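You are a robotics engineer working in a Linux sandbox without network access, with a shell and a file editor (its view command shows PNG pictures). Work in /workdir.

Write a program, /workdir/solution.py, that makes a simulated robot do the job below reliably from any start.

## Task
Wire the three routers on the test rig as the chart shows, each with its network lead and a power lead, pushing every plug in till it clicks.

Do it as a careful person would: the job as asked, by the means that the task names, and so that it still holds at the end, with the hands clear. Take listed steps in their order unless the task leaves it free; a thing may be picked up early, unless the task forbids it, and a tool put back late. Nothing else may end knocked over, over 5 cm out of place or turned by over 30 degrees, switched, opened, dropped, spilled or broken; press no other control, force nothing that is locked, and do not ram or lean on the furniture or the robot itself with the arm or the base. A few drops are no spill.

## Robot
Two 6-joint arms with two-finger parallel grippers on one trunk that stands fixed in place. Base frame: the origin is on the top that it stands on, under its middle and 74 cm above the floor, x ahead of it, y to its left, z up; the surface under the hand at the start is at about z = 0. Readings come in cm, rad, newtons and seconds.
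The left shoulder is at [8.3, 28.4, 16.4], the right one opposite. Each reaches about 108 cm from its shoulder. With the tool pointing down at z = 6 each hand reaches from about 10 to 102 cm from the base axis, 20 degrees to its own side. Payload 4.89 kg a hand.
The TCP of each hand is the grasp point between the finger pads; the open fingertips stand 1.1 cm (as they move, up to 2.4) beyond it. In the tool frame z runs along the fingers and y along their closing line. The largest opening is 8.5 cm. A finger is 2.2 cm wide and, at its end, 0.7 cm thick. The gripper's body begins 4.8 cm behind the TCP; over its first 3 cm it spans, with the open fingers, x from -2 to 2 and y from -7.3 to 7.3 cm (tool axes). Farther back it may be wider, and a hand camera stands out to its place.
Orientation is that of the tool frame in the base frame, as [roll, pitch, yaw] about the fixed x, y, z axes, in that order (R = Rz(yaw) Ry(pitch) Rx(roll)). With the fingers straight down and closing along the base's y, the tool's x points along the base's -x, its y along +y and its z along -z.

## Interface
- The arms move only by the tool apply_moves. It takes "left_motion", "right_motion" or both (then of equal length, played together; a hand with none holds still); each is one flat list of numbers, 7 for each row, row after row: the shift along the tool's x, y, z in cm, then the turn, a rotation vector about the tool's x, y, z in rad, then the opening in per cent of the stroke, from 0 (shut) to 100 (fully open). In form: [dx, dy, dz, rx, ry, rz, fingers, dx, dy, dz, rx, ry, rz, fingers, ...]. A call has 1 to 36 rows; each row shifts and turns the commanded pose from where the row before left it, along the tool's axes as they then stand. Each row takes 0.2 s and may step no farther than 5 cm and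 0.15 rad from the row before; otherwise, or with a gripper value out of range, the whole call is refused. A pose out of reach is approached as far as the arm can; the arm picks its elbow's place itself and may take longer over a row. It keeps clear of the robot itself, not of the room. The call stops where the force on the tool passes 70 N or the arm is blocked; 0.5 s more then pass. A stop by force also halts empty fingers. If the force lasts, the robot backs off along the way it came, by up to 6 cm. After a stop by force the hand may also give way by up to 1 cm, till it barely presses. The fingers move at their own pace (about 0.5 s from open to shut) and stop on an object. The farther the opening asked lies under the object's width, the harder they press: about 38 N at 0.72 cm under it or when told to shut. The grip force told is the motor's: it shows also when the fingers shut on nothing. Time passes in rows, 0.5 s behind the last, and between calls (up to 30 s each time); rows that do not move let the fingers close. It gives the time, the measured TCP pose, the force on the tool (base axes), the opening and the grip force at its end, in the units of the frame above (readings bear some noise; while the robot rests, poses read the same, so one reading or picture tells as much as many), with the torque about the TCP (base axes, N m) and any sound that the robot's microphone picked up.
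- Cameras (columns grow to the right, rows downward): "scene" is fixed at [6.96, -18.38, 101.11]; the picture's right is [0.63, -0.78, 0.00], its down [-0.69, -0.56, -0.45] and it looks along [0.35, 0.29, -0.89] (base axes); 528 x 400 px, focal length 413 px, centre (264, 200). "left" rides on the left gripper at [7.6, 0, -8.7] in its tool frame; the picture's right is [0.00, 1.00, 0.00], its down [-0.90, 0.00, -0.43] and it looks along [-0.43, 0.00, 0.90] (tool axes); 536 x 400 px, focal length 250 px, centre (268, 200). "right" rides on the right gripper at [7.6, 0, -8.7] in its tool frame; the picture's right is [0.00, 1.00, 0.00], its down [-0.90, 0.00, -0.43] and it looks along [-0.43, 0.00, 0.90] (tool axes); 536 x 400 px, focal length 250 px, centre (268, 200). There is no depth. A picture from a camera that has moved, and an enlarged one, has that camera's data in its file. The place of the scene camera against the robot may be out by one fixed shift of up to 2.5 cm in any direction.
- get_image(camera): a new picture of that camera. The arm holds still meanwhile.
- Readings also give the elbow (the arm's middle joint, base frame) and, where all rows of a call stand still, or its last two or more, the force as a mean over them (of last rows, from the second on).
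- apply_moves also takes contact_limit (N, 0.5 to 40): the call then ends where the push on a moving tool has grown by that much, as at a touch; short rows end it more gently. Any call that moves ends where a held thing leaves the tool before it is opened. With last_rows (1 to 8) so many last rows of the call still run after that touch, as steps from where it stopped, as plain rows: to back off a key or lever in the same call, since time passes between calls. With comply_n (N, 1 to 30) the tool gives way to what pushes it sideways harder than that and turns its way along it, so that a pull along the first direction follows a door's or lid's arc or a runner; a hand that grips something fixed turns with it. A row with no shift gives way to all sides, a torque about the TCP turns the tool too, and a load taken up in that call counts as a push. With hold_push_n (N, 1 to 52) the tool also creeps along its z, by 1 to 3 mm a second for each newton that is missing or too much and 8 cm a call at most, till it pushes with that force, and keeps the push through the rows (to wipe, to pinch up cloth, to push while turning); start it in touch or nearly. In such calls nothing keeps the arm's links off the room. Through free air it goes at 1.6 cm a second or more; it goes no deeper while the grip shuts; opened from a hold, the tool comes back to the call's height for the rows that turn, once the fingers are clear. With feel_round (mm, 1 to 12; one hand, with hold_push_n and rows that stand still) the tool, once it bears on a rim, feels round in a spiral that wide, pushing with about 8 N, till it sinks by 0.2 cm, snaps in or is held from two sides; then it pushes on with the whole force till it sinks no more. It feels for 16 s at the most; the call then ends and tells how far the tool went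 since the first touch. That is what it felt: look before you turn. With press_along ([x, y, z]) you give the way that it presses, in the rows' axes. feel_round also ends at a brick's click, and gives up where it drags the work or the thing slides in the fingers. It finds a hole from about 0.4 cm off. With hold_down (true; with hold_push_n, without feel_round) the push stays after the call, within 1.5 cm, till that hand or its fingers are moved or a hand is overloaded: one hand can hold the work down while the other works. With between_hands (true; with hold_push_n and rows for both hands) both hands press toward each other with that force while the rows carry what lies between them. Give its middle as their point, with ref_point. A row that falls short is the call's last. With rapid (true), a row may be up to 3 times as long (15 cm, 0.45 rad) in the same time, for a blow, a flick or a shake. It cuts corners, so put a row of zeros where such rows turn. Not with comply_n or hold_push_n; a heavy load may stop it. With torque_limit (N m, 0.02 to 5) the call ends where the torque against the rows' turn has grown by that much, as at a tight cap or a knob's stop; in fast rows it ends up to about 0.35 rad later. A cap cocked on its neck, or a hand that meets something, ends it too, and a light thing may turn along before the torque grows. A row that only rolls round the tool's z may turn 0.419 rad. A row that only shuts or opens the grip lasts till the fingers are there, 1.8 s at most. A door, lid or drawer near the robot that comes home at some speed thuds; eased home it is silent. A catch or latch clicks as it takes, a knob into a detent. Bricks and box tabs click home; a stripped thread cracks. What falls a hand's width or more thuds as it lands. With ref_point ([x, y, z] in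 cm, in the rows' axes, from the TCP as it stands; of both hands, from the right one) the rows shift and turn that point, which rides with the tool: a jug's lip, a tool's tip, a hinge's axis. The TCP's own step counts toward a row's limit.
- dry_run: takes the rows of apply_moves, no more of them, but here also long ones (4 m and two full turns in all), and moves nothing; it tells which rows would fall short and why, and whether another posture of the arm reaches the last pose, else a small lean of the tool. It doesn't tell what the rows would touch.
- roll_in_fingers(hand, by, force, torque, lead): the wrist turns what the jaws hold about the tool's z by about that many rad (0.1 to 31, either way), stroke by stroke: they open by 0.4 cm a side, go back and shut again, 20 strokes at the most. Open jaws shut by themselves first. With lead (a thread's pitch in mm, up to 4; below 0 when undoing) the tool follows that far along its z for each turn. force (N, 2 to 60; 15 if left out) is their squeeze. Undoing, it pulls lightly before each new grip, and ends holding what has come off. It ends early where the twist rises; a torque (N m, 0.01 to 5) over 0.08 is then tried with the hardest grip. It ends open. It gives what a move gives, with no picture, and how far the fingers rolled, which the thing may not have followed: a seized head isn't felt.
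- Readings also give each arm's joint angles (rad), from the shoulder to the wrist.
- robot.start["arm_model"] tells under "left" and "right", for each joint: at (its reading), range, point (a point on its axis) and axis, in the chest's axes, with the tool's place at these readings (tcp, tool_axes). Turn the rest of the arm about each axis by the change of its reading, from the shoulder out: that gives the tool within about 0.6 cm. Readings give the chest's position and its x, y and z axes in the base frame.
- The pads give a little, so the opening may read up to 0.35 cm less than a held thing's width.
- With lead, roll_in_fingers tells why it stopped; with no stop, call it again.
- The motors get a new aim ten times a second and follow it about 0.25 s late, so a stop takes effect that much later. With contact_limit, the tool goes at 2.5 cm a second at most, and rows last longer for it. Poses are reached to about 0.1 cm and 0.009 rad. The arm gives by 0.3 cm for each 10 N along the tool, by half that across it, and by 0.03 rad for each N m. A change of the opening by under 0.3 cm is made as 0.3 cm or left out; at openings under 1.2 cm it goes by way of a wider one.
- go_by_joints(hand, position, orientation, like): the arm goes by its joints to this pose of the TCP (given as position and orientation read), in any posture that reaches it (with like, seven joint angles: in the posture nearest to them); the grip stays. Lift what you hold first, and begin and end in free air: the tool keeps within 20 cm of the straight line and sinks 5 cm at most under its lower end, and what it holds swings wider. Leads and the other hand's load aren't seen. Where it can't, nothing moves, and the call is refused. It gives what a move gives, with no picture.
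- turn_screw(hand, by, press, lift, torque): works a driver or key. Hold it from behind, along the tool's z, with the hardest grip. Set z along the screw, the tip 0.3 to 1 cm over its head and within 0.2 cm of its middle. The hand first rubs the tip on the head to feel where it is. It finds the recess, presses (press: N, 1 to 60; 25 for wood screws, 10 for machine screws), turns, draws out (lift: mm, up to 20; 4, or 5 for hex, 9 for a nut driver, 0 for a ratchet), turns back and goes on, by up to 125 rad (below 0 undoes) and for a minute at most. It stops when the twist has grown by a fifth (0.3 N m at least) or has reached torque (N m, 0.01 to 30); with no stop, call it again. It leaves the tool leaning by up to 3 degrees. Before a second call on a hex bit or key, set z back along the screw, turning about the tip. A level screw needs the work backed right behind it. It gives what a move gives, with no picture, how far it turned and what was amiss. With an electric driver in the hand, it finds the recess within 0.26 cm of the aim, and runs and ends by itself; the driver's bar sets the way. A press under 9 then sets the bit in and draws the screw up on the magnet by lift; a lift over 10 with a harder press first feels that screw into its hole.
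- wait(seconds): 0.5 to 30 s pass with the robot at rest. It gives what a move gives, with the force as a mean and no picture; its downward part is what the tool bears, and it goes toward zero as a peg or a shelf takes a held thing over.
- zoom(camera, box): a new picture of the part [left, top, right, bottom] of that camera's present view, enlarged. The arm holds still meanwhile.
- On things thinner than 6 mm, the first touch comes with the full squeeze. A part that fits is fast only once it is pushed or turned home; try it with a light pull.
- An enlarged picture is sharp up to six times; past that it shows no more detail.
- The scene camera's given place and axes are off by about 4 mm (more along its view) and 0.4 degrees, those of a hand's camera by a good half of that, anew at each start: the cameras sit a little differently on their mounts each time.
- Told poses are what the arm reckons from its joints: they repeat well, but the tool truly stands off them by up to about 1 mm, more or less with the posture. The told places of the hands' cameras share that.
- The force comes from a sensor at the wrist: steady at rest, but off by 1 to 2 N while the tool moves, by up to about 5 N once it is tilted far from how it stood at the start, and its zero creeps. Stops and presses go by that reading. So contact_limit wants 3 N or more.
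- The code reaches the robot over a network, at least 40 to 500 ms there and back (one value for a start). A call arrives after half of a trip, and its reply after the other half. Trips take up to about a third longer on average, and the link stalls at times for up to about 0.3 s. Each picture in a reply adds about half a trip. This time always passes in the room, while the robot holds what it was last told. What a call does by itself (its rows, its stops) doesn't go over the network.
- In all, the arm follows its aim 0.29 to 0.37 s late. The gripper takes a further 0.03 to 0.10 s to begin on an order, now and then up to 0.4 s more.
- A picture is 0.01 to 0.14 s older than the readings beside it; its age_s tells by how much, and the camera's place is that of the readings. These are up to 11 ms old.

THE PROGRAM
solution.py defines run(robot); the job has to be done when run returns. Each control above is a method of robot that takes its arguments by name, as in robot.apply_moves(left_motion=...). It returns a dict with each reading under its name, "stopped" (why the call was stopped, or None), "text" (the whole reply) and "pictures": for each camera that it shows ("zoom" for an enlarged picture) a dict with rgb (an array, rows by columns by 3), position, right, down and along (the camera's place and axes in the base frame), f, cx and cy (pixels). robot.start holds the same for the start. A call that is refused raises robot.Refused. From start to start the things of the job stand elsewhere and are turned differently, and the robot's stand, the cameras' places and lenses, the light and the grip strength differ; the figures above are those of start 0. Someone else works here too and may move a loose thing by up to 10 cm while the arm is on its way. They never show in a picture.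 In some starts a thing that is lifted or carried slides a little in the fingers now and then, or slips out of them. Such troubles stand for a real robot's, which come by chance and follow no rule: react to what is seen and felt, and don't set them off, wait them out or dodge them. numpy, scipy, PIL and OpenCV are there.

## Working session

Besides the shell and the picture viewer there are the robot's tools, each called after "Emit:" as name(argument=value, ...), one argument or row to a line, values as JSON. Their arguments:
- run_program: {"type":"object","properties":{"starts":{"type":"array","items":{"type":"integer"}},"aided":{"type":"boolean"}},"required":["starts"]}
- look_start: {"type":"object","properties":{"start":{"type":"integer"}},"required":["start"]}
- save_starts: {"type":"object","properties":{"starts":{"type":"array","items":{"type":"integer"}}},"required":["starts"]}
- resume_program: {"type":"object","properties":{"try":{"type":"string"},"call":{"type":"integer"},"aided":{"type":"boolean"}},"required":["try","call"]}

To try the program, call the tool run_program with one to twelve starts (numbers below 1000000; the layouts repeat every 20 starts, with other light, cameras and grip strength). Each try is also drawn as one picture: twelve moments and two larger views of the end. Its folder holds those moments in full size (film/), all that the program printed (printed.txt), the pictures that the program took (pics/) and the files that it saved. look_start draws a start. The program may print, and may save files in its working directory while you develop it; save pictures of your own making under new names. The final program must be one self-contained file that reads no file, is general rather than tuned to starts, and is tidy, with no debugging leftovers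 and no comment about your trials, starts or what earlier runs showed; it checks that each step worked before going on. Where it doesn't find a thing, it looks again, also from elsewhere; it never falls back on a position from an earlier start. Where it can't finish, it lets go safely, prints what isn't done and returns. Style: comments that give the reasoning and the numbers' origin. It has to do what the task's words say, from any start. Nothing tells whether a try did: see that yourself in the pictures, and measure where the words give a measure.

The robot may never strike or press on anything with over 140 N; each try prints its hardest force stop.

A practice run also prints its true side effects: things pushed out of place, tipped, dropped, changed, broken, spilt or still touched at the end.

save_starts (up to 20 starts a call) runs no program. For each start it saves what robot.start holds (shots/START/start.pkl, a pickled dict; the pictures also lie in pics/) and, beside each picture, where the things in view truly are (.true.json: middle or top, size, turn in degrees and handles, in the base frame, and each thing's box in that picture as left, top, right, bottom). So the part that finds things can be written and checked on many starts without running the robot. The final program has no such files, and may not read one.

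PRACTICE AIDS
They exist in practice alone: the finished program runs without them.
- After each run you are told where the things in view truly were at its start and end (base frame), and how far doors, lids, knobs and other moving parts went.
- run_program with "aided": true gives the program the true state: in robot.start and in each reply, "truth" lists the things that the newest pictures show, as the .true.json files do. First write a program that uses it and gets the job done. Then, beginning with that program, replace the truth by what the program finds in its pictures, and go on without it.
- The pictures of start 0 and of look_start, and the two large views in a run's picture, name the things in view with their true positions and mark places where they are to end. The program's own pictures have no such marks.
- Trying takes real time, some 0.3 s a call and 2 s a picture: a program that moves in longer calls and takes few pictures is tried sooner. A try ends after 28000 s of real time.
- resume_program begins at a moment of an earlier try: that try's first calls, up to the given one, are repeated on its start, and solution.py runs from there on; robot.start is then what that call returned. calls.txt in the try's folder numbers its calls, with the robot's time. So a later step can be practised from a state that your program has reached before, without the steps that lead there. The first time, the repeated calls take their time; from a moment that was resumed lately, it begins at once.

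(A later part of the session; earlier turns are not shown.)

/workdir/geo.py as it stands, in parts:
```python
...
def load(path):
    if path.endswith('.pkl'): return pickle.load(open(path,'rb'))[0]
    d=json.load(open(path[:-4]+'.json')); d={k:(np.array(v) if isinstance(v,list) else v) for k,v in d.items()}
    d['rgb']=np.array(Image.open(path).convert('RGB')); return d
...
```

```bash
cd /workdir; cat > brief.sh <<'EOF'
# brief log of a run
grep -v '^  push\|^board\|^down\|^grip\|^socket\|^inspect\|^entry' runs/$1/printed.txt | sed "s/'white /'w/g; s/'black /'b/g; s/'cream /'c/g; s/'supply /'s/g; s/'switch /'sw/g; s/'//g; s/, /,/g; s/: /:/g" | cut -c1-${2:-230}
EOF
sh brief.sh 023_start1 | head -120
```

```text
right 53 [39.79 -3.14 0.00] -1.06 [-0.00 0.08 -0.13] [-2.93 -1.74 -0.44]
left 48 [39.77 -3.23 0.00] -1.22 [-0.16 0.01 -0.47] [2.86 0.22 -3.65]
survey switch 1 0 0 {sw1:(-6.5,-3.9,-90),wWAN:(-6.5,30.2,90),sw2:(-9.7,11.3,85),sw3:(-13.0,29.6,90),bWAN:(-9.7,-25.6,-90),cWAN:(-12.8,-29.8,-90),w12V:(-16.1,31.1,90),sA:(-16.1,-21.2,-90),sB:(-19.2,-31.3,-90),c12V:(-22.2,-24.2,-90)
make room switch 3 [-18.91 13.05 2.00] 0.93 True
close switch 3 left 0.00 [27.45 26.61 2.00] 1.57 -> [27.45 26.63 1.99] 1.56 0.00 score 15.46 8.95 0.99
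lay down at [-19.00 13.00 2.00] 0.93 1.41
survey switch 1 0 0 {sw1:(-6.5,-3.9,-90),wWAN:(-6.5,30.0,90),sw2:(-9.7,11.3,85),sw3:(-19.2,13.1,35),bWAN:(-9.7,-25.6,-95),cWAN:(-13.0,-34.0,-105),w12V:(-16.1,31.1,90),sA:(-16.1,-21.2,-90),sB:(-19.4,-31.3,-95),c12V:(-22.2,-24.2,-90
close switch 1 left 0.00 [33.17 -6.98 2.00] -1.57 -> [33.12 -7.26 1.98] -1.60 0.00 score 13.47 7.45 0.97
   raw held [-0.03 -0.02 -0.00 0.02]
PLUGGED switch 1 1.26 [-2.80 -0.50 -3.00]
survey white WAN 0 0 {wWAN:(-6.5,33.3,15),sw2:(-9.7,11.3,85),sw3:(-19.2,13.0,30),bWAN:(-9.5,-25.6,-90),cWAN:(-12.9,-34.3,-105),w12V:(-16.1,31.4,85),sA:(-15.9,-21.2,-90),sB:(-19.1,-31.1,-90),c12V:(-22.1,-24.1,-90),sC:(-22.4,28.1,90
close white WAN left 0.00 [33.93 30.21 2.00] 0.26 -> [34.05 30.24 2.05] 0.28 0.00 score 14.31 8.50 0.99
   raw held [0.00 -0.04 0.00 0.00]
PLUGGED white WAN 1.17 [-0.80 1.20 0.20]
survey switch 2 0 0 {sw2:(-9.8,11.3,90),sw3:(-19.2,13.1,35),bWAN:(-9.7,-25.6,-95),cWAN:(-12.9,-34.1,-105),w12V:(-16.1,31.1,90),sA:(-15.9,-21.1,-90),sB:(-19.2,-31.1,-95),c12V:(-22.1,-24.1,-90),sC:(-22.4,28.1,90),b12V:(-19.4,21.0,90
close switch 2 left 0.00 [30.18 8.28 2.00] 1.57 -> [30.26 8.56 1.94] 1.56 0.00 score 15.42 9.15 0.97
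   raw held [0.05 -0.04 0.03 0.02]
PLUGGED switch 2 1.22 [0.30 0.70 -0.10]
survey switch 3 0 0 {sw3:(-19.2,13.1,35),bWAN:(-11.6,-13.0,-75),cWAN:(-12.8,-34.3,-105),w12V:(-16.1,31.1,90),sA:(-16.1,-21.2,-90),sB:(-19.4,-31.1,-95),c12V:(-22.1,-24.1,-90),sC:(-22.4,28.1,90),b12V:(-19.4,21.0,90)}
make room switch 3 [-21.71 31.34 2.00] 1.68 True
close switch 3 left 0.20 [20.82 10.28 2.00] 0.61 -> [20.99 10.36 2.31] 0.58 0.00 score 15.35 8.20 0.99
lay down at [-19.50 30.00 2.00] 1.68 5.51
survey switch 3 0 0 {sw3:(-19.4,30.0,95),bWAN:(-11.6,-13.0,-75),cWAN:(-13.1,-28.7,-85),w12V:(-16.2,31.1,90),sA:(-15.9,-21.1,-90),sB:(-19.2,-31.3,-90),c12V:(-22.4,-24.1,-95),sC:(-22.4,27.9,90),b12V:(-19.4,21.0,90)}
close switch 3 left 0.20 [21.04 27.18 2.00] 1.66 -> [20.93 27.23 1.94] 1.67 0.00 score 15.52 9.09 0.99
   raw held [0.01 -0.04 0.00 0.03]
PLUGGED switch 3 1.27 [0.30 0.70 -0.50]
survey black WAN 0 0 {bWAN:(-11.8,-12.9,-80),cWAN:(-12.8,-30.2,-85),w12V:(-16.2,31.1,90),sA:(-16.1,-21.2,-90),sB:(-19.2,-31.1,-90),c12V:(-22.2,-24.2,-90),sC:(-22.5,27.9,90),b12V:(-19.4,21.0,90)}
close black WAN right 0.00 [27.81 -15.82 2.00] -1.40 -> [27.81 -15.93 2.02] -1.40 0.00 score 14.28 8.60 0.97
   raw held [0.00 -0.02 0.00 0.00]
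PLUGGED black WAN 1.24 [-1.20 0.50 -0.30]
survey cream WAN 0 0 {cWAN:(-12.8,-30.2,-85),w12V:(-16.1,30.9,90),sA:(-16.1,-21.2,-90),sB:(-19.2,-31.3,-90),c12V:(-22.4,-24.2,-95),sC:(-22.5,28.1,90),b12V:(-19.4,21.0,90)}
close cream WAN right 0.30 [26.36 -33.10 2.00] -1.48 -> [26.36 -33.03 1.96] -1.47 0.00 score 13.66 8.20 0.99
lay down at [-8.50 -27.00 2.00] -0.74 0.36
survey cream WAN 1 0 {cWAN:(-8.5,-27.1,-40),w12V:(-16.1,31.1,90),sA:(-16.1,-21.4,-90),sB:(-19.4,-31.3,-95),c12V:(-22.2,-24.2,-90),sC:(-22.5,27.9,90),b12V:(-19.4,21.0,90)}
close cream WAN right 0.00 [30.76 -30.06 2.00] -0.70 -> [30.76 -30.06 2.11] -0.73 -0.10 score 13.86 8.09 0.99
   raw held [-0.02 0.00 0.00 0.04]
PLUGGED cream WAN 1.29 [0.10 -0.20 0.30]
survey white 12V 0 0 {w12V:(-16.1,31.1,90),sA:(-12.9,-20.5,-70),sB:(-19.4,-31.1,-95),c12V:(-22.2,-24.2,-90),sC:(-22.5,28.1,90),b12V:(-19.4,21.0,90)}
close white 12V left 0.10 [24.38 28.22 2.00] 1.57 -> [24.30 28.16 2.05] 1.56 0.00 score 12.59 9.30 0.92
   raw held [-0.03 -0.02 0.01 0.00]
PLUGGED white 12V 0.89 [0.60 1.00 2.50]
survey supply A 0 0 {sA:(-12.8,-19.4,-80),sB:(-19.2,-31.3,-90),c12V:(-22.2,-24.2,-90),sC:(-22.4,28.1,90),b12V:(-19.4,21.0,90)}
close supply A right 0.00 [26.57 -22.38 2.00] -1.40 -> [26.62 -22.37 1.98] -1.38 0.00 score 11.69 8.31 0.91
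   raw held [0.02 0.02 0.03 0.04]
PLUGGED supply A 1.02 [-0.20 0.70 -0.40]
survey supply B 0 0 {sB:(-19.2,-31.3,-90),c12V:(-22.2,-24.2,-90),sC:(-22.5,27.9,90),b12V:(-19.4,20.9,90)}
make room black 12V [-19.41 28.93 2.00] 1.55 True
close black 12V left 0.10 [20.84 18.17 2.00] 1.57 -> [20.87 18.27 1.99] 1.54 0.00 score 13.15 9.51 0.90
lay down at [-18.50 27.50 2.00] 1.55 3.19
survey supply B 0 0 {sB:(-19.4,-24.7,-95),c12V:(-22.1,-24.2,-90),sC:(-22.5,27.9,90),b12V:(-18.5,27.5,90)}
UNWIND right [27.09 -27.34 15.01] 3.29 0.20 None
survey supply B 1 1 {sB:(-19.4,-24.6,-95),c12V:(-22.2,-24.3,-90),sC:(-22.5,27.9,90),b12V:(-18.5,27.5,90)}
UNWIND right [27.04 -27.11 15.04] 3.30 0.20 None
survey supply B 2 2 {sB:(-19.4,-24.7,-95),c12V:(-22.4,-24.4,-95),sC:(-22.5,27.9,90),b12V:(-18.5,27.6,90)}
TOW supply B right [-19.23 -17.47 3.80] -1.56 -> [-19.43 -10.47 3.80] -1.56
  pinch [-0.01 -0.01 0.12] 0.28 [-0.20 0.80 1.00]
  towed [-0.01 0.04 0.53] 0.28 [-0.10 1.10 0.50] None
survey supply B 3 0 {sB:(-19.7,-17.7,-95),c12V:(-22.2,-24.2,-90),sC:(-22.5,28.1,90),b12V:(-17.9,33.8,70)}
UNWIND right [27.26 -20.79 15.20] 3.54 -0.00 None
survey supply B 4 1 {sB:(-19.7,-17.7,-95),c12V:(-22.2,-24.4,-90),sC:(-22.5,27.9,90),b12V:(-18.0,33.5,70)}
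UNWIND right [27.33 -20.84 15.21] 3.54 -0.01 None
survey supply B 5 2 {sB:(-19.7,-17.8,-95),c12V:(-22.1,-24.1,-90),sC:(-22.4,27.8,90),b12V:(-17.9,33.7,70)}
TOW supply B right [-19.37 -11.97 3.80] 1.56 -> [-19.42 -6.97 3.80] 1.56
  pinch [-0.00 0.02 0.05] 0.24 [-0.20 0.50 0.70]
  towed [-0.02 -0.07 0.57] 0.24 [-0.70 0.60 0.50] None
survey supply B 6 0 {sB:(-19.7,-13.2,-105),c12V:(-22.2,-24.4,-90),sC:(-22.5,28.1,90),b12V:(-17.4,36.0,60)}
UNWIND right [27.63 -17.81 15.41] 3.64 -0.00 None
survey supply B 7 1 {sB:(-19.7,-13.2,-105),c12V:(-22.2,-24.3,-90),sC:(-22.6,27.9,90),b12V:(-17.3,36.5,60)}
UNWIND right [27.68 -17.66 15.36] 3.64 -0.00 None
survey cream 12V 0 0 {sB:(-19.7,-13.3,-105),c12V:(-22.2,-24.2,-90),sC:(-22.4,27.9,100),b12V:(-17.4,36.0,60)}
UNWIND right [24.29 -26.00 14.99] 3.38 0.30 None
survey cream 12V 1 1 {sB:(-19.7,-13.2,-105),c12V:(-22.2,-24.3,-90),sC:(-22.6,27.9,90),b12V:(-17.4,36.2,60)}
UNWIND right [24.13 -25.94 15.00] 3.38 0.30 None
survey cream 12V 2 2 {sB:(-19.7,-13.3,-105),c12V:(-22.1,-24.1,-90),sC:(-22.7,28.0,90),b12V:(-17.4,36.0,60)}
TOW cream 12V right [-22.60 -15.47 3.80] -1.55 -> [-22.96 -6.47 3.80] -1.55
  pinch [-0.00 -0.02 0.06] 0.28 [-0.90 1.10 1.60]
  towed [-0.04 0.04 0.57] 0.28 [0.10 0.80 0.80] None
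survey cream 12V 3 0 {sB:(-19.7,-13.2,-105),c12V:(-21.6,-15.3,-85),sC:(-21.3,30.0,35),b12V:(-17.4,36.0,60)}
close cream 12V right 0.00 [17.83 -17.93 2.00] -1.48 -> [17.68 -17.87 1.96] -1.48 0.00 score 12.41 8.52 0.89
survey cream 12V 4 2 {sB:(-19.7,-13.3,-105),c12V:(-21.8,-15.3,-85),sC:(-21.3,30.0,35),b12V:(-17.3,36.3,60)}
TOW cream 12V right [-22.28 -10.83 3.80] -1.46 -> [-21.08 -3.93 3.80] -1.76
  pinch [0.01 -0.06 0.06] 0.16 [0.00 1.00 1.30]
  towed [-0.00 0.06 0.57] 0.16 [-0.20 0.70 1.00] None
UNWIND right [20.27 -8.54 17.39] 4.01 -0.03 None
survey cream 12V 5 0 {sB:(-19.7,-13.3,-105),c12V:(-21.5,-8.4,-100),sC:(-21.3,30.0,35),b12V:(-17.4,36.0,60)}
UNWIND right [26.24 -12.19 15.45] 3.81 0.00 None
survey cream 12V 6 1 {sB:(-19.7,-13.3,-105),c12V:(-21.5,-8.4,-100),sC:(-21.3,30.0,35),b12V:(-17.4,36.0,60)}
UNWIND right [26.19 -12.12 15.43] 3.82 -0.00 None
survey cream 12V 7 2 {sB:(-19.7,-13.3,-105),c12V:(-21.5,-8.4,-100),sC:(-21.5,29.9,35),b12V:(-17.4,36.2,60)}
TOW cream 12V left [-20.98 -2.54 3.80] -1.50 -> [-21.43 2.44 3.80] -1.50
  pinch [-0.01 -0.04 0.09] 0.24 [0.30 0.60 0.30]
  towed [0.04 0.05 0.60] 0.24 [0.40 0.50 -0.20] None
survey supply C 0 0 {sB:(-19.7,-13.3,-105),c12V:(-20.4,-3.9,-30),sC:(-21.6,29.9,30),b12V:(-17.4,36.2,60)}
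survey supply C 1 0 {sB:(-19.5,-13.2,-105),c12V:(-20.3,-4.0,-30),sC:(-21.6,29.9,30),b12V:(-17.4,36.0,60)}
survey supply C 2 0 {sB:(-19.7,-13.3,-105),c12V:(-20.4,-3.9,-30),sC:(-21.6,29.9,30),b12V:(-17.4,36.0,60)}
survey supply C 3 0 {sB:(-19.7,-13.3,-105),c12V:(-20.3,-4.0,-30),sC:(-21.6,29.9,30),b12V:(-17.4,36.0,60)}
survey supply C 4 0 {sB:(-19.7,-13.3,-105),c12V:(-20.3,-4.0,-30),sC:(-21.6,29.9,30),b12V:(-17.4,36.0,60)}
survey supply C 5 0 {sB:(-19.7,-13.3,-105),c12V:(-20.3,-4.0,-30),sC:(-21.6,29.9,30),b12V:(-17.4,36.0,60)}
survey supply C 6 0 {sB:(-19.7,-13.3,-105),c12V:(-20.3,-4.0,-30),sC:(-21.6,29.9,30),b12V:(-17.4,36.0,60)}
survey supply C 7 0 {sB:(-19.7,-13.3,-105),c12V:(-20.3,-4.0,-30),sC:(-21.6,29.9,30),b12V:(-17.4,36.0,60)}
survey black 12V 0 0 {sB:(-19.7,-13.3,-105),c12V:(-20.3,-4.0,-30),sC:(-21.6,29.9,30),b12V:(-17.4,36.0,60)}
make room supply B [-20.05 -21.64 2.00] -1.64 True
UNWIND right [27.65 -17.64 15.35] 3.64 0.10 None
survey black 12V 0 0 {sB:(-19.7,-13.3,-105),c12V:(-20.3,-4.0,-30),sC:(-21.5,30.0,30),b12V:(-17.4,36.0,60)}
make room supply B [-20.05 -21.64 2.00] -1.64 True
UNWIND right [27.72 -17.68 15.36] 3.64 0.10 None
survey black 12V 0 0 {sB:(-19.7,-13.3,-105),c12V:(-20.3,-4.0,-30),sC:(-21.6,29.9,30),b12V:(-17.4,36.2,60)}
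make room supply B [-20.05 -21.48 2.00] -1.64 True
UNWIND right [27.66 -17.67 15.45] 3.65 0.10 None
survey black 12V 0 0 {sB:(-19.7,-13.3,-105),c12V:(-20.4,-3.9,-30),sC:(-21.6,29.9,30),b12V:(-17.4,36.0,60)}
make room supply B [-20.05 -21.64 2.00] -1.64 True
UNWIND right [27.64 -17.55 15.42] 3.64 0.10 None
survey black 12V 0 0 {sB:(-19.7,-13.3,-105),c12V:(-20.3,-4.0,-30),sC:(-21.5,30.0,30),b12V:(-17.4,36.2,60)}
TOW black 12V left [-21.61 21.46 3.80] -1.40 -> [-19.14 8.70 3.80] -1.40
  pinch [-0.03 -0.00 0.06] 0.24 [0.90 1.00 1.10]
  towed [-0.09 -0.01 0.55] 0.24 [0.70 1.30 -0.10] None
survey black 12V 1 0 {sB:(-21.6,-18.7,-125),c12V:(-20.4,-3.9,-30),sC:(-21.9,29.7,30),b12V:(-20.1,24.6,85)}
close black 12V left 0.00 [20.17 21.93 2.00] 1.48 -> [20.09 22.06 1.99] 1.48 0.00 score 13.07 9.45 0.90
   raw held [0.03 -0.02 -0.02 0.03]
PLUGGED black 12V 0.95 [-2.40 -0.70 -0.40]
```

```bash
cd /workdir && python - <<'EOF'
import pickle, numpy as np
st=pickle.load(open('/workdir/shots/1/start.pkl','rb'))
for s in ('left','right'):
    m=st['arm_model'][s]; print(s, st[s+'_joint angles'], st[s+'_orientation'])
    for k in m: print(' ',k, np.round(np.array(m[k],float),2).tolist())
EOF
grep -n "joint" runs/023_start1/calls.txt | head -3; head -5 runs/023_start1/calls.txt | cut -c1-300; for s in 13 0 6; do echo == $s; sh brief.sh 023_start$s 200 | awk '/survey supply B/{exit} {print}' | grep -v "raw held \[-\?0.0. -\?0.0. -\?0.0. -\?0.0[0-7]\]"; done
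```

```text
left [0.031, 0.023, 0.0, 1.66, 1.682, 1.571, 0.031] [3.141, 0.0, -3.142]
  at [0.03, 0.02, 0.0, 1.66, 1.68, 1.57, 0.03]
  range [[-2.97, 2.97], [-1.66, 1.95], [0.0, 0.0], [0.03, 2.86], [-1.15, 4.76], [-2.97, 2.97], [-3.05, 3.05]]
  point [[6.0, 42.0, 0.0], [5.56, 28.21, 0.0], [5.56, 28.21, 0.0], [6.95, 41.27, 42.49], [45.89, 40.03, 38.14], [45.48, 27.34, 38.14], [55.48, 27.01, 28.14]]
  axis [[0.0, 0.0, -1.0], [0.03, 1.0, 0.0], [0.0, 0.0, 0.0], [0.03, 1.0, 0.0], [-0.03, -1.0, 0.0], [1.0, -0.03, 0.0], [-0.0, 0.0, 1.0]]
  slides [0.0, 0.0, 0.0, 0.0, 0.0, 0.0, 0.0]
  tcp [55.49, 27.0, 13.94]
  tool_axes [[-1.0, 0.0, -0.0], [0.0, 1.0, -0.0], [0.0, -0.0, -1.0]]
right [0.106, -0.061, 0.0, 1.583, 1.522, 1.571, 0.106] [3.141, 0.0, 3.141]
  at [0.11, -0.06, 0.0, 1.58, 1.52, 1.57, 0.11]
  range [[-2.97, 2.97], [-1.66, 1.95], [0.0, 0.0], [0.03, 2.86], [-1.15, 4.76], [-2.97, 2.97], [-3.05, 3.05]]
  point [[6.0, -42.0, 0.0], [4.53, -28.28, 0.0], [4.53, -28.28, 0.0], [3.31, -41.58, 42.42], [42.24, -37.4, 44.34], [40.89, -24.77, 44.34], [50.83, -23.7, 34.34]]
  axis [[0.0, 0.0, 1.0], [-0.11, 0.99, 0.0], [0.0, 0.0, 0.0], [-0.11, 0.99, 0.0], [0.11, -0.99, 0.0], [-0.99, -0.11, -0.0], [0.0, 0.0, -1.0]]
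  slides [0.0, 0.0, 0.0, 0.0, 0.0, 0.0, 0.0]
  tcp [50.84, -23.7, 20.14]
  tool_axes [[-1.0, -0.0, -0.0], [-0.0, 1.0, 0.0], [0.0, 0.0, -1.0]]
361:361 758.5 s go_by_joints
375:375 786.6 s go_by_joints
400:400 851.0 s go_by_joints
1 1.4 s apply_moves
2 2.7 s apply_moves
3 5.6 s apply_moves
4 8.6 s apply_moves
5 12.1 s apply_moves
== 13
right 52 [39.71 -12.70 0.00] 0.60 [0.21 -0.16 0.21] [0.52 -1.33 0.39]
left 47 [39.71 -12.76 0.00] 0.44 [0.16 0.06 0.40] [0.70 -1.65 2.05]
survey switch 1 0 0 {sw1:(-6.5,-3.9,-90),wWAN:(-6.5,30.0,90),sw2:(-9.8,11.5,90),sw3:(-12.9,29.6,90),bWAN:(-9.7,-25.7,-90),cWAN:(-12.8,-29.6,-85),w12V:(-16.1,31.1,90),sA:(-16.1,-21.1,-90),sB:(-19.2,-31
make room switch 3 [-12.97 36.00 2.00] 1.58 True
close switch 3 left 0.00 [26.53 16.71 2.00] 1.57 -> [26.53 16.67 2.00] 1.59 0.00 score 15.20 8.28 0.99
lay down at [-13.00 36.00 2.00] 1.58 0.06
survey switch 1 0 0 {sw1:(-6.5,-3.9,-90),wWAN:(-6.5,30.0,90),sw2:(-9.8,11.5,90),sw3:(-13.0,36.0,90),bWAN:(-9.7,-25.7,-90),cWAN:(-13.0,-23.0,-90),w12V:(-16.1,31.1,90),sA:(-16.1,-21.1,-90),sB:(-19.2,-31
make room switch 3 [-18.91 13.05 2.00] 0.95 True
close switch 3 left 0.00 [26.48 23.14 2.00] 1.57 -> [26.43 23.10 2.04] 1.59 0.00 score 15.10 8.62 0.99
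lay down at [-19.00 13.00 2.00] 0.95 0.67
survey switch 1 0 0 {sw1:(-6.5,-4.0,-90),wWAN:(-6.5,30.0,90),sw2:(-9.8,11.5,90),sw3:(-19.2,13.0,30),bWAN:(-9.7,-25.7,-90),cWAN:(-13.1,-31.9,-105),w12V:(-16.1,31.1,90),sA:(-16.1,-21.2,-90),sB:(-19.2,-3
UNWIND right [33.26 -16.41 11.29] 4.71 -0.00 None
survey switch 1 1 1 {sw1:(-6.5,-3.9,-90),wWAN:(-6.5,30.0,90),sw2:(-9.8,11.5,90),sw3:(-19.1,12.8,25),bWAN:(-9.7,-25.6,-90),cWAN:(-13.0,-31.6,-105),w12V:(-16.3,31.1,90),sA:(-16.1,-21.3,-90),sB:(-19.2,-3
close switch 1 right 0.00 [33.21 -16.72 2.00] -1.57 -> [33.23 -16.98 1.99] -1.57 0.00 score 13.16 7.68 0.96
UNWIND right [33.63 -19.56 18.09] 3.51 -0.07 None
survey switch 1 2 3 {sw1:(-6.5,-3.9,-90),wWAN:(-6.5,30.2,90),sw2:(-9.8,11.5,90),sw3:(-19.2,13.0,30),bWAN:(-9.7,-25.7,-90),cWAN:(-13.1,-31.8,-105),w12V:(-16.1,30.9,90),sA:(-15.9,-21.1,-90),sB:(-19.2,-3
TOW switch 1 left [-6.57 0.60 3.80] -1.50 -> [-14.62 10.81 3.80] -0.90
  pinch [-0.03 -0.02 0.08] 0.35 [0.40 0.10 0.60]
  towed [-0.03 0.01 0.51] 0.35 [-0.10 0.40 0.30] None
survey switch 1 3 0 {sw1:(-12.8,6.5,-60),wWAN:(-5.6,36.2,45),sw2:(-11.8,11.2,95),sw3:(-19.2,13.0,30),bWAN:(-9.7,-25.9,-90),cWAN:(-13.1,-31.9,-105),w12V:(-16.1,31.1,90),sA:(-16.1,-21.2,-90),sB:(-19.2,-
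close switch 1 right 0.00 [26.86 -6.32 2.00] -1.05 -> [26.92 -6.43 2.05] -1.08 0.00 score 13.93 8.05 0.98
   raw held [-0.10 0.02 0.05 0.01]
PLUGGED switch 1 1.17 [-1.80 -0.40 3.10]
survey white WAN 0 0 {wWAN:(-5.6,37.0,30),sw2:(-12.8,10.7,110),sw3:(-19.2,13.0,30),bWAN:(-9.5,-25.9,-90),cWAN:(-13.0,-31.9,-105),w12V:(-16.1,31.2,90),sA:(-15.9,-21.2,-90),sB:(-19.1,-31.1,-90),c12V:(-2
close white WAN left 0.00 [33.75 24.29 2.00] 0.52 -> [33.60 24.03 2.04] 0.51 0.00 score 15.17 8.78 0.99
PLUGGED white WAN 1.15 [-1.20 1.50 2.60]
survey switch 2 0 0 {sw2:(-12.8,10.7,110),sw3:(-19.2,13.0,30),bWAN:(-9.5,-25.9,-90),cWAN:(-13.0,-31.7,-105),w12V:(-16.1,31.1,90),sA:(-15.9,-21.2,-90),sB:(-19.2,-31.3,-90),c12V:(-22.2,-24.2,-90),sC:(-2
close switch 2 left 0.00 [26.82 -2.13 2.00] 1.92 -> [26.86 -1.95 2.08] 1.89 0.00 score 15.26 9.14 0.96
PLUGGED switch 2 1.27 [-1.00 0.50 2.80]
survey switch 3 0 0 {sw3:(-19.2,13.0,30),bWAN:(-10.9,-13.2,-70),cWAN:(-13.0,-31.9,-110),w12V:(-16.1,31.1,90),sA:(-16.1,-21.1,-90),sB:(-19.2,-31.1,-90),c12V:(-22.2,-24.2,-90),sC:(-22.4,28.1,90),b12V:(-
make room switch 3 [-22.50 36.00 2.00] 1.72 True
close switch 3 left 0.10 [20.36 0.05 2.00] 0.52 -> [20.51 0.17 2.35] 0.51 0.10 score 15.20 7.95 0.99
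lay down at [-22.00 35.00 2.00] 1.72 2.70
survey switch 3 0 0 {sw3:(-22.1,35.0,100),bWAN:(-10.9,-13.2,-70),cWAN:(-13.8,-23.6,-85),w12V:(-16.1,31.1,90),sA:(-15.9,-21.4,-90),sB:(-19.2,-31.1,-90),c12V:(-22.1,-24.2,-90),sC:(-22.4,28.1,90),b12V:(-
close switch 3 left 0.10 [17.35 22.01 2.00] 1.75 -> [17.41 21.97 1.99] 1.69 0.00 score 15.01 7.94 0.98
PLUGGED switch 3 1.17 [-0.80 0.30 -0.40]
survey black WAN 0 0 {bWAN:(-11.0,-13.2,-75),cWAN:(-13.4,-25.0,-80),w12V:(-16.1,31.1,90),sA:(-16.1,-21.2,-90),sB:(-19.2,-31.1,-90),c12V:(-22.2,-24.2,-90),sC:(-22.4,28.1,90),b12V:(-19.2,21.0,85)}
close black WAN right 0.00 [28.80 -26.03 2.00] -1.31 -> [28.80 -26.05 1.94] -1.31 0.00 score 14.20 8.19 0.98
PLUGGED black WAN 1.26 [-0.10 -0.10 -0.20]
survey cream WAN 0 0 {cWAN:(-13.4,-25.0,-80),w12V:(-16.1,30.9,90),sA:(-16.1,-21.2,-90),sB:(-19.2,-31.3,-90),c12V:(-22.2,-24.2,-90),sC:(-22.4,28.1,90),b12V:(-19.4,20.9,85)}
TOW cream WAN left [-19.52 11.62 3.80] 0.58 -> [-9.91 23.14 3.80] 0.88
  pinch [0.02 -0.07 0.34] 0.32 [-0.50 0.50 0.20]
  towed [-0.01 -0.01 0.55] 0.32 [-0.60 -0.30 0.40] None
survey cream WAN 1 0 {cWAN:(-14.9,-15.0,-80),w12V:(-16.1,30.9,90),sA:(-16.1,-21.2,-90),sB:(-19.2,-31.6,-90),c12V:(-22.2,-24.2,-90),sC:(-22.4,28.1,90),b12V:(-19.2,20.6,85)}
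close cream WAN right 0.10 [24.93 -27.77 2.00] -1.40 -> [24.96 -27.96 2.00] -1.43 0.00 score 14.17 9.18 0.99
PLUGGED cream WAN 1.18 [2.30 0.80 -1.50]
survey white 12V 0 0 {w12V:(-16.2,31.1,90),sA:(-16.1,-21.4,-90),sB:(-19.2,-31.4,-90),c12V:(-22.2,-24.2,-90),sC:(-22.5,28.1,90),b12V:(-19.4,20.6,85)}
close white 12V left 0.00 [23.35 18.22 2.00] 1.57 -> [23.28 18.21 1.98] 1.57 0.00 score 10.98 7.48 0.79
PLUGGED white 12V 0.97 [-1.20 -0.30 -0.80]
survey supply A 0 0 {sA:(-16.1,-19.1,-90),sB:(-19.2,-31.4,-90),c12V:(-22.2,-24.2,-90),sC:(-22.4,28.1,90),b12V:(-19.2,20.6,85)}
UNWIND right [30.48 -31.11 14.89] 3.13 0.30 None
survey supply A 1 1 {sA:(-16.1,-19.3,-90),sB:(-19.2,-31.4,-90),c12V:(-22.2,-24.3,-90),sC:(-22.4,28.1,90),b12V:(-19.4,20.6,85)}
UNWIND right [30.49 -31.26 14.81] 3.13 0.30 None
survey supply A 2 2 {sA:(-16.1,-19.3,-90),sB:(-19.2,-31.4,-90),c12V:(-22.2,-24.1,-90),sC:(-22.4,28.1,90),b12V:(-19.2,20.7,85)}
TOW supply A right [-15.98 -10.65 3.80] 1.51 -> [-15.41 -1.67 3.80] 1.51
  pinch [0.11 -0.01 0.08] 0.27 [0.50 -0.10 1.90]
  towed [-0.07 0.01 0.53] 0.24 [0.20 -0.30 0.30] None
survey supply A 3 0 {sA:(-15.6,-10.5,-95),sB:(-19.2,-31.6,-90),c12V:(-22.2,-24.2,-90),sC:(-22.4,28.1,90),b12V:(-19.5,20.3,85)}
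UNWIND right [31.47 -23.89 15.10] 3.39 0.00 None
survey supply A 4 1 {sA:(-15.7,-10.5,-95),sB:(-19.2,-31.4,-90),c12V:(-22.2,-24.3,-90),sC:(-22.4,28.1,90),b12V:(-19.5,20.3,80)}
UNWIND right [31.40 -23.94 15.01] 3.39 0.00 None
survey supply A 5 2 {sA:(-15.6,-10.5,-95),sB:(-19.2,-31.4,-90),c12V:(-22.2,-24.2,-90),sC:(-22.4,28.1,90),b12V:(-19.5,20.4,85)}
TOW supply A right [-15.31 -4.61 3.80] -1.55 -> [-15.39 0.38 3.80] -1.55
  pinch [0.07 -0.03 0.05] 0.24 [-0.10 -0.10 0.40]
  towed [-0.00 -0.03 0.59] 0.24 [0.00 -0.40 -0.10] None
survey supply A 6 0 {sA:(-14.9,-6.7,-75),sB:(-19.2,-31.4,-90),c12V:(-22.2,-24.2,-90),sC:(-22.4,28.1,85),b12V:(-21.9,20.1,80)}
close supply A right 0.00 [24.86 -19.61 2.00] -1.31 -> [24.90 -19.45 2.08] -1.29 0.00 score 11.86 8.46 0.90
PLUGGED supply A 1.01 [-0.90 -0.10 -0.60]
== 0
right 53 [44.95 5.77 0.00] -0.05 [0.06 -0.27 0.24] [1.02 -3.04 -2.37]
left 49 [44.98 5.83 0.00] -0.11 [0.24 -0.07 -0.31] [1.57 -0.69 0.05]
survey switch 1 0 0 {sw1:(-6.5,-4.0,-90),wWAN:(-6.7,30.0,90),sw2:(-9.8,11.5,90),sw3:(-13.0,29.6,90),bWAN:(-9.8,-25.7,-90),cWAN:(-13.0,-29.8,-90),w12V:(-16.2,31.1,90),sA:(-16.1,-21.2,-90),sB:(-19.2,-31
make room switch 3 [-18.91 13.05 2.00] 0.94 True
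close switch 3 left 0.00 [32.09 35.43 2.00] 1.57 -> [32.01 35.36 2.04] 1.57 0.00 score 15.24 7.48 0.99
lay down at [-19.00 13.00 2.00] 0.94 1.17
survey switch 1 0 0 {sw1:(-6.5,-4.0,-90),wWAN:(-6.7,30.0,90),sw2:(-9.8,11.3,90),sw3:(-19.1,13.0,30),bWAN:(-9.7,-25.7,-90),cWAN:(-13.0,-34.4,-100),w12V:(-16.2,31.1,90),sA:(-16.1,-21.2,-90),sB:(-19.2,-3
close switch 1 left 0.00 [38.46 1.81 2.00] -1.57 -> [38.48 1.68 2.09] -1.57 0.00 score 13.42 7.02 0.96
PLUGGED switch 1 1.18 [-2.00 0.30 2.50]
survey white WAN 0 0 {wWAN:(-6.5,33.6,20),sw2:(-9.8,11.3,90),sw3:(-18.9,13.0,30),bWAN:(-9.7,-25.7,-90),cWAN:(-13.0,-34.4,-100),w12V:(-16.2,30.9,90),sA:(-16.1,-21.2,-90),sB:(-19.2,-31.3,-90),c12V:(-22.
close white WAN left 0.00 [38.52 39.46 2.00] 0.35 -> [38.54 39.41 1.93] 0.32 0.00 score 14.46 8.36 1.00
PLUGGED white WAN 1.40 [-1.30 -0.30 0.10]
survey switch 2 0 0 {sw2:(-9.7,11.5,90),sw3:(-18.9,13.0,30),bWAN:(-9.7,-25.7,-90),cWAN:(-13.0,-34.3,-105),w12V:(-16.1,31.1,90),sA:(-15.9,-21.2,-90),sB:(-19.2,-31.3,-90),c12V:(-22.2,-24.2,-90),sC:(-22.
close switch 2 left 0.00 [35.26 17.31 2.00] 1.57 -> [35.21 17.38 2.00] 1.57 0.00 score 15.11 8.73 0.97
PLUGGED switch 2 1.33 [-1.10 -0.40 0.10]
survey switch 3 0 0 {sw3:(-18.9,13.0,30),bWAN:(-11.6,-13.0,-75),cWAN:(-12.8,-34.4,-105),w12V:(-16.1,30.9,90),sA:(-16.1,-21.2,-90),sB:(-19.2,-31.3,-90),c12V:(-22.2,-24.2,-90),sC:(-22.4,28.1,90),b12V:(-
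close switch 3 left 0.00 [26.01 18.84 2.00] 0.52 -> [26.10 18.93 2.39] 0.57 0.00 score 14.92 7.68 0.99
   raw held [0.00 0.04 -0.00 0.09]
NO CLICK
   raw held [0.07 0.03 -0.04 0.08]
PLUGGED switch 3 1.35 [-0.90 -0.20 -3.70]
survey black WAN 0 0 {bWAN:(-11.6,-12.9,-75),cWAN:(-12.7,-35.5,-95),w12V:(-16.1,31.1,90),sA:(-16.1,-21.2,-90),sB:(-19.2,-31.3,-90),c12V:(-22.2,-24.2,-90),sC:(-22.4,28.1,90),b12V:(-19.4,21.0,90)}
close black WAN right 0.00 [33.34 -7.01 2.00] -1.31 -> [33.33 -7.32 2.04] -1.37 0.00 score 13.82 8.05 0.97
PLUGGED black WAN 1.36 [-0.80 -0.90 0.70]
survey cream WAN 0 0 {cWAN:(-12.7,-34.0,-80),w12V:(-16.2,31.1,90),sA:(-16.1,-21.2,-90),sB:(-19.2,-31.1,-90),c12V:(-22.2,-24.1,-90),sC:(-22.4,28.1,90),b12V:(-19.4,21.0,90)}
close cream WAN right 0.00 [32.24 -28.16 2.00] -1.40 -> [32.22 -28.18 1.99] -1.44 0.00 score 13.84 7.86 0.99
PLUGGED cream WAN 1.30 [-0.30 -0.20 1.20]
survey white 12V 0 0 {w12V:(-16.2,31.1,90),sA:(-12.5,-20.6,-70),sB:(-19.4,-31.3,-90),c12V:(-22.2,-24.1,-90),sC:(-22.4,28.1,90),b12V:(-19.5,21.0,90)}
close white 12V left 0.20 [28.83 36.86 2.00] 1.57 -> [28.78 36.93 1.99] 1.57 0.00 score 12.16 8.72 0.92
PLUGGED white 12V 0.90 [-1.30 -0.80 0.90]
survey supply A 0 0 {sA:(-12.2,-19.7,-75),sB:(-19.2,-31.3,-90),c12V:(-22.2,-24.2,-90),sC:(-22.4,27.9,90),b12V:(-19.4,21.0,90)}
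close supply A right 0.00 [32.70 -13.89 2.00] -1.31 -> [32.52 -13.78 2.00] -1.37 0.00 score 11.37 8.03 0.92
PLUGGED supply A 0.95 [-0.70 0.30 0.80]
== 6
right 53 [44.96 -14.08 0.00] 0.01 [-0.18 0.07 -0.19] [-3.40 -0.71 1.52]
left 48 [44.96 -14.17 0.00] -0.06 [0.08 0.14 0.20] [1.19 1.71 -0.42]
survey switch 1 0 0 {sw1:(-6.5,-3.9,-90),wWAN:(-6.7,30.0,90),sw2:(-9.8,11.5,90),sw3:(-13.0,29.6,90),bWAN:(-9.7,-25.6,-90),cWAN:(-12.8,-29.6,-90),w12V:(-16.2,31.2,90),sA:(-16.1,-21.1,-90),sB:(-19.2,-31
make room switch 3 [-18.91 13.05 2.00] 0.94 True
close switch 3 left 0.00 [32.04 15.41 2.00] 1.57 -> [31.96 15.42 2.01] 1.57 0.00 score 15.67 7.72 0.99
lay down at [-19.00 13.00 2.00] 0.94 1.19
survey switch 1 0 0 {sw1:(-6.5,-3.9,-90),wWAN:(-6.5,30.0,90),sw2:(-9.8,11.5,90),sw3:(-19.4,13.0,30),bWAN:(-9.7,-25.7,-90),cWAN:(-13.0,-33.5,-105),w12V:(-16.2,30.9,90),sA:(-16.1,-21.1,-90),sB:(-19.2,-3
UNWIND right [42.90 -17.93 15.09] 3.48 -0.00 None
survey switch 1 1 1 {sw1:(-6.5,-3.9,-90),wWAN:(-6.7,30.0,90),sw2:(-9.8,11.3,90),sw3:(-19.4,12.8,30),bWAN:(-9.5,-25.6,-90),cWAN:(-12.8,-33.5,-100),w12V:(-16.3,31.1,90),sA:(-16.1,-21.3,-90),sB:(-19.2,-3
UNWIND right [42.81 -17.96 15.00] 3.48 -0.00 None
survey switch 1 2 2 {sw1:(-6.5,-3.9,-90),wWAN:(-6.7,30.2,90),sw2:(-9.8,11.5,90),sw3:(-19.4,13.1,35),bWAN:(-9.7,-25.7,-90),cWAN:(-12.9,-33.9,-100),w12V:(-16.1,30.9,90),sA:(-16.1,-21.2,-90),sB:(-19.2,-3
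TOW switch 1 left [-6.66 1.99 3.80] -1.50 -> [-8.26 22.93 3.80] -1.50
  pinch [-0.05 0.00 0.05] 0.35 [-0.20 0.20 0.30]
  towed [0.03 0.05 0.57] 0.35 [-0.10 0.20 -0.10] None
survey switch 1 3 0 {sw1:(-8.2,16.9,-90),wWAN:(-5.3,51.1,80),sw2:(-9.8,11.5,90),sw3:(-19.4,13.0,30),bWAN:(-9.7,-25.7,-90),cWAN:(-13.0,-33.7,-105),w12V:(-16.1,30.9,90),sA:(-16.1,-21.2,-90),sB:(-19.2,-3
close switch 1 left 0.00 [36.81 2.69 2.00] -1.57 -> [36.79 2.69 2.11] -1.59 0.00 score 14.79 8.39 0.96
PLUGGED switch 1 1.12 [-2.20 -2.70 -0.30]
survey white WAN 0 0 {wWAN:(-8.1,44.9,60),sw2:(-9.8,11.5,90),sw3:(-19.4,13.0,30),bWAN:(-9.5,-25.7,-90),cWAN:(-13.0,-33.7,-105),w12V:(-16.1,30.9,90),sA:(-15.9,-21.2,-90),sB:(-19.2,-31.3,-90),c12V:(-22.
close white WAN left 0.00 [36.84 30.75 0.60] 1.05 -> [36.79 30.56 0.83] 1.08 -0.12 score 15.87 9.54 0.99
PLUGGED white WAN 1.16 [-1.20 0.50 2.50]
survey switch 2 0 0 {sw2:(-9.8,11.5,90),sw3:(-19.4,13.0,30),bWAN:(-9.7,-25.7,-95),cWAN:(-13.0,-33.7,-105),w12V:(-16.1,30.9,90),sA:(-15.9,-21.2,-90),sB:(-19.2,-31.1,-90),c12V:(-22.2,-24.2,-90),sC:(-22.
close switch 2 right 0.00 [35.13 -2.68 2.00] 1.57 -> [35.13 -2.53 2.00] 1.57 0.00 score 14.74 9.20 0.95
CARRY ended None 1.52 [0.10 -0.60 -0.70] [-7.66 12.70 11.37] -2.57
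UNWIND right [34.19 -17.65 21.48] -2.87 -0.10 None
survey switch 2 1 1 {sw2:(-9.8,11.3,90),sw3:(-19.4,12.7,30),bWAN:(-5.0,-24.9,-70),cWAN:(-12.8,-33.8,-105),w12V:(-16.1,30.9,90),sA:(-16.0,-21.3,-90),sB:(-19.1,-31.1,-90),c12V:(-22.1,-24.3,-90),sC:(-22.
UNWIND right [35.13 -3.41 11.33] -4.71 -0.00 None
survey switch 2 2 2 {sw2:(-9.8,11.5,90),sw3:(-19.4,13.1,35),bWAN:(-5.0,-25.0,-70),cWAN:(-12.9,-33.9,-105),w12V:(-16.1,30.9,90),sA:(-16.1,-21.2,-90),sB:(-19.2,-31.1,-90),c12V:(-22.2,-24.2,-90),sC:(-22.
TOW switch 2 left [-9.80 7.00 3.80] 1.57 -> [-9.79 2.00 3.80] 1.57
  pinch [0.00 -0.02 0.08] 0.33 [-0.20 -0.10 -0.10]
  towed [-0.04 0.06 0.62] 0.33 [0.00 -0.20 0.00] None
survey switch 2 3 0 {sw2:(-9.8,6.5,90),sw3:(-19.4,13.0,30),bWAN:(-3.8,-28.6,-55),cWAN:(-12.8,-34.0,-105),w12V:(-16.1,30.9,90),sA:(-15.9,-21.2,-90),sB:(-19.2,-31.1,-90),c12V:(-22.2,-24.1,-90),sC:(-22.4
UNWIND right [41.16 -7.84 14.47] -2.72 -0.00 None
survey switch 2 4 1 {sw2:(-9.8,6.4,90),sw3:(-19.2,12.8,30),bWAN:(-3.8,-28.6,-55),cWAN:(-12.8,-33.8,-105),w12V:(-16.1,30.9,90),sA:(-16.0,-21.3,-90),sB:(-19.2,-31.1,-90),c12V:(-22.2,-24.3,-90),sC:(-22.4
UNWIND right [41.22 -7.96 14.48] -2.73 -0.01 None
survey switch 2 5 2 {sw2:(-9.8,6.5,90),sw3:(-19.4,13.1,35),bWAN:(-3.8,-28.7,-55),cWAN:(-12.8,-33.9,-105),w12V:(-16.2,30.9,90),sA:(-15.9,-21.2,-90),sB:(-19.2,-31.1,-90),c12V:(-22.1,-23.9,-90),sC:(-22.4
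TOW switch 2 left [-9.80 2.05 3.80] 1.55 -> [-9.88 -2.95 3.80] 1.55
  pinch [0.01 -0.03 0.10] 0.33 [-0.10 -0.20 -0.10]
  towed [-0.03 -0.05 0.60] 0.33 [-0.10 0.10 0.10] None
survey switch 2 6 0 {sw2:(-9.8,1.6,90),sw3:(-19.4,13.0,30),bWAN:None,cWAN:(-12.7,-34.9,-105),w12V:(-16.2,30.9,90),sA:(-16.1,-21.2,-90),sB:(-19.2,-31.1,-90),c12V:(-22.2,-24.1,-90),sC:(-22.4,27.9,90),b1
close switch 2 right 0.00 [35.12 -12.55 2.00] 1.57 -> [35.12 -12.44 2.00] 1.57 0.00 score 14.77 9.01 0.95
CARRY ended None 1.52 [-0.90 -0.30 0.00] [-7.79 5.14 11.38] -2.71
UNWIND right [34.23 -22.71 21.05] -3.01 -0.10 None
survey switch 2 7 1 {sw2:(-9.7,1.5,90),sw3:(-19.2,12.8,30),bWAN:(-1.1,-32.6,-60),cWAN:(-12.5,-34.6,-105),w12V:(-16.1,31.1,90),sA:(-16.0,-21.3,-90),sB:(-19.2,-31.1,-90),c12V:(-22.2,-24.1,-90),sC:(-22.4
UNWIND right [41.63 -12.95 14.50] -2.83 0.00 None
survey switch 3 0 0 {sw2:(-9.7,1.6,90),sw3:(-19.2,13.0,30),bWAN:None,cWAN:(-12.5,-34.6,-105),w12V:(-16.1,30.9,90),sA:(-15.9,-21.2,-90),sB:(-19.2,-31.3,-90),c12V:(-22.2,-24.1,-90),sC:(-22.4,27.9,90),b1
close switch 3 right 0.00 [25.71 -1.17 2.00] 0.52 -> [25.73 -0.93 2.42] 0.57 0.09 score 14.75 7.97 0.99
PLUGGED switch 3 1.28 [-0.40 -1.80 -0.70]
survey black WAN 0 0 {sw2:(-9.7,1.4,90),bWAN:None,cWAN:(-12.2,-35.9,-90),w12V:(-16.1,30.8,90),sA:(-15.9,-21.4,-90),sB:(-19.2,-31.3,-90),c12V:(-22.2,-24.2,-90),sC:(-22.4,27.9,90),b12V:(-19.4,20.9,90)}
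survey black WAN 1 1 {sw2:(-9.7,1.5,90),bWAN:(-1.1,-32.6,-55),cWAN:(-12.2,-35.8,-90),w12V:(-16.1,30.9,90),sA:(-16.0,-21.4,-90),sB:(-19.2,-31.3,-90),c12V:(-22.2,-24.4,-90),sC:(-22.4,27.9,90),b12V:(-19.
close black WAN right 0.00 [43.74 -46.68 2.00] -0.96 -> [44.06 -47.09 2.00] -1.00 0.00 score 11.44 6.54 0.96
survey black WAN 2 3 {sw2:(-9.7,1.4,90),bWAN:(-1.3,-32.6,-60),cWAN:(-12.2,-36.0,-90),w12V:(-16.1,30.9,90),sA:(-15.9,-21.4,-90),sB:(-19.1,-31.3,-90),c12V:(-22.1,-24.1,-90),sC:(-22.2,27.8,90),b12V:(-19.
TOW black WAN right [-5.58 -25.16 3.80] -1.03 -> [-13.80 -17.85 3.80] -0.73
  pinch [0.02 0.06 0.03] 0.35 [-0.40 0.30 0.90]
  towed [-0.02 -0.06 0.63] 0.35 [-0.90 -0.40 0.10] None
survey black WAN 3 0 {sw2:(-10.6,7.6,80),bWAN:(-6.7,-24.1,-30),cWAN:(-12.2,-35.9,-90),w12V:(-16.1,30.8,90),sA:(-15.9,-21.2,-90),sB:(-19.2,-31.4,-90),c12V:(-22.1,-24.4,-90),sC:(-22.4,27.8,90),b12V:(-19
close black WAN right 0.00 [38.22 -38.13 2.00] -0.52 -> [38.11 -38.12 2.01] -0.58 0.00 score 13.49 7.87 0.98
PLUGGED black WAN 1.30 [-0.80 0.10 -3.80]
survey cream WAN 0 0 {sw2:(-10.4,10.1,35),cWAN:(-12.2,-35.9,-85),w12V:(-16.2,30.9,90),sA:(-16.1,-21.2,-90),sB:(-19.2,-31.3,-90),c12V:(-22.2,-24.4,-90),sC:(-22.4,27.9,90),b12V:(-19.4,20.9,90)}
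close cream WAN right 0.00 [32.75 -49.92 2.00] -1.48 -> [32.73 -49.77 2.00] -1.47 0.00 score 13.59 7.13 0.99
   raw held [-0.05 0.07 0.11 0.00]
PLUGGED cream WAN 1.10 [-2.30 -0.30 2.20]
survey white 12V 0 0 {sw2:None,w12V:(-16.2,30.9,90),sA:(-16.1,-21.2,-90),sB:(-19.4,-31.4,-90),c12V:(-22.4,-24.2,-90),sC:(-22.5,27.9,90),b12V:(-19.5,20.9,90)}
close white 12V left 0.00 [28.86 16.85 2.00] 1.57 -> [28.76 16.88 2.08] 1.57 0.00 score 11.45 8.03 0.80
PLUGGED white 12V 0.86 [-1.40 0.10 0.10]
survey supply A 0 0 {sw2:None,sA:(-15.9,-19.6,-90),sB:(-19.2,-31.1,-90),c12V:(-22.2,-24.1,-90),sC:(-22.4,27.9,90),b12V:(-19.4,21.0,90)}
close supply A right 0.00 [28.99 -33.75 2.00] -1.57 -> [28.99 -33.72 2.08] -1.60 0.00 score 11.04 7.58 0.88
UNWIND right [30.51 -36.65 21.41] 2.87 -0.09 None
survey supply A 1 2 {sw2:None,sA:(-16.0,-19.6,-90),sB:(-19.2,-31.1,-90),c12V:(-22.2,-24.3,-90),sC:(-22.4,27.9,90),b12V:(-19.4,21.1,90)}
TOW supply A left [-13.29 12.54 3.80] 1.35 -> [-16.42 16.44 3.80] 2.25
  pinch [-0.06 0.01 0.03] 0.15 [-0.30 -0.20 0.50]
  towed [0.04 -0.03 0.58] 0.15 [0.20 0.30 1.00] None
survey supply A 2 0 {sw2:(-10.0,10.1,40),sA:(-15.8,-15.6,-90),sB:(-19.2,-31.3,-90),c12V:(-22.2,-24.1,-90),sC:(-22.4,27.9,90),b12V:(-19.4,21.0,90)}
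close supply A right 0.00 [29.14 -29.71 2.00] -1.57 -> [28.99 -29.68 2.00] -1.62 0.00 score 11.42 8.11 0.89
UNWIND right [31.66 -30.87 19.95] 3.12 -0.08 None
survey supply A 3 2 {sw2:(-10.0,10.1,40),sA:(-15.9,-15.6,-90),sB:(-19.2,-31.1,-90),c12V:(-22.2,-24.1,-90),sC:(-22.4,28.1,90),b12V:(-19.4,21.0,90)}
TOW supply A left [-16.03 11.21 3.80] -1.38 -> [-16.96 16.12 3.80] -1.38
  pinch [-0.01 -0.11 0.08] 0.28 [0.30 0.00 1.20]
  towed [-0.02 0.05 0.55] 0.25 [0.20 0.10 0.40] None
survey supply A 4 0 {sw2:(-10.0,10.1,40),sA:(-15.6,-10.6,-90),sB:(-19.2,-31.1,-90),c12V:(-22.2,-24.1,-90),sC:(-22.4,27.9,90),b12V:(-19.2,21.2,90)}
UNWIND right [36.38 -24.60 14.90] 3.34 0.00 None
survey supply A 5 1 {sw2:(-10.0,10.3,40),sA:(-15.6,-10.5,-90),sB:(-19.2,-31.1,-90),c12V:(-22.2,-24.1,-90),sC:(-22.4,27.9,90),b12V:(-19.2,21.3,90)}
close supply A right 0.00 [29.31 -24.62 2.00] -1.57 -> [29.16 -24.58 2.08] -1.57 0.00 score 11.16 7.76 0.88
PLUGGED supply A 0.87 [-1.50 -0.50 -1.10]
```

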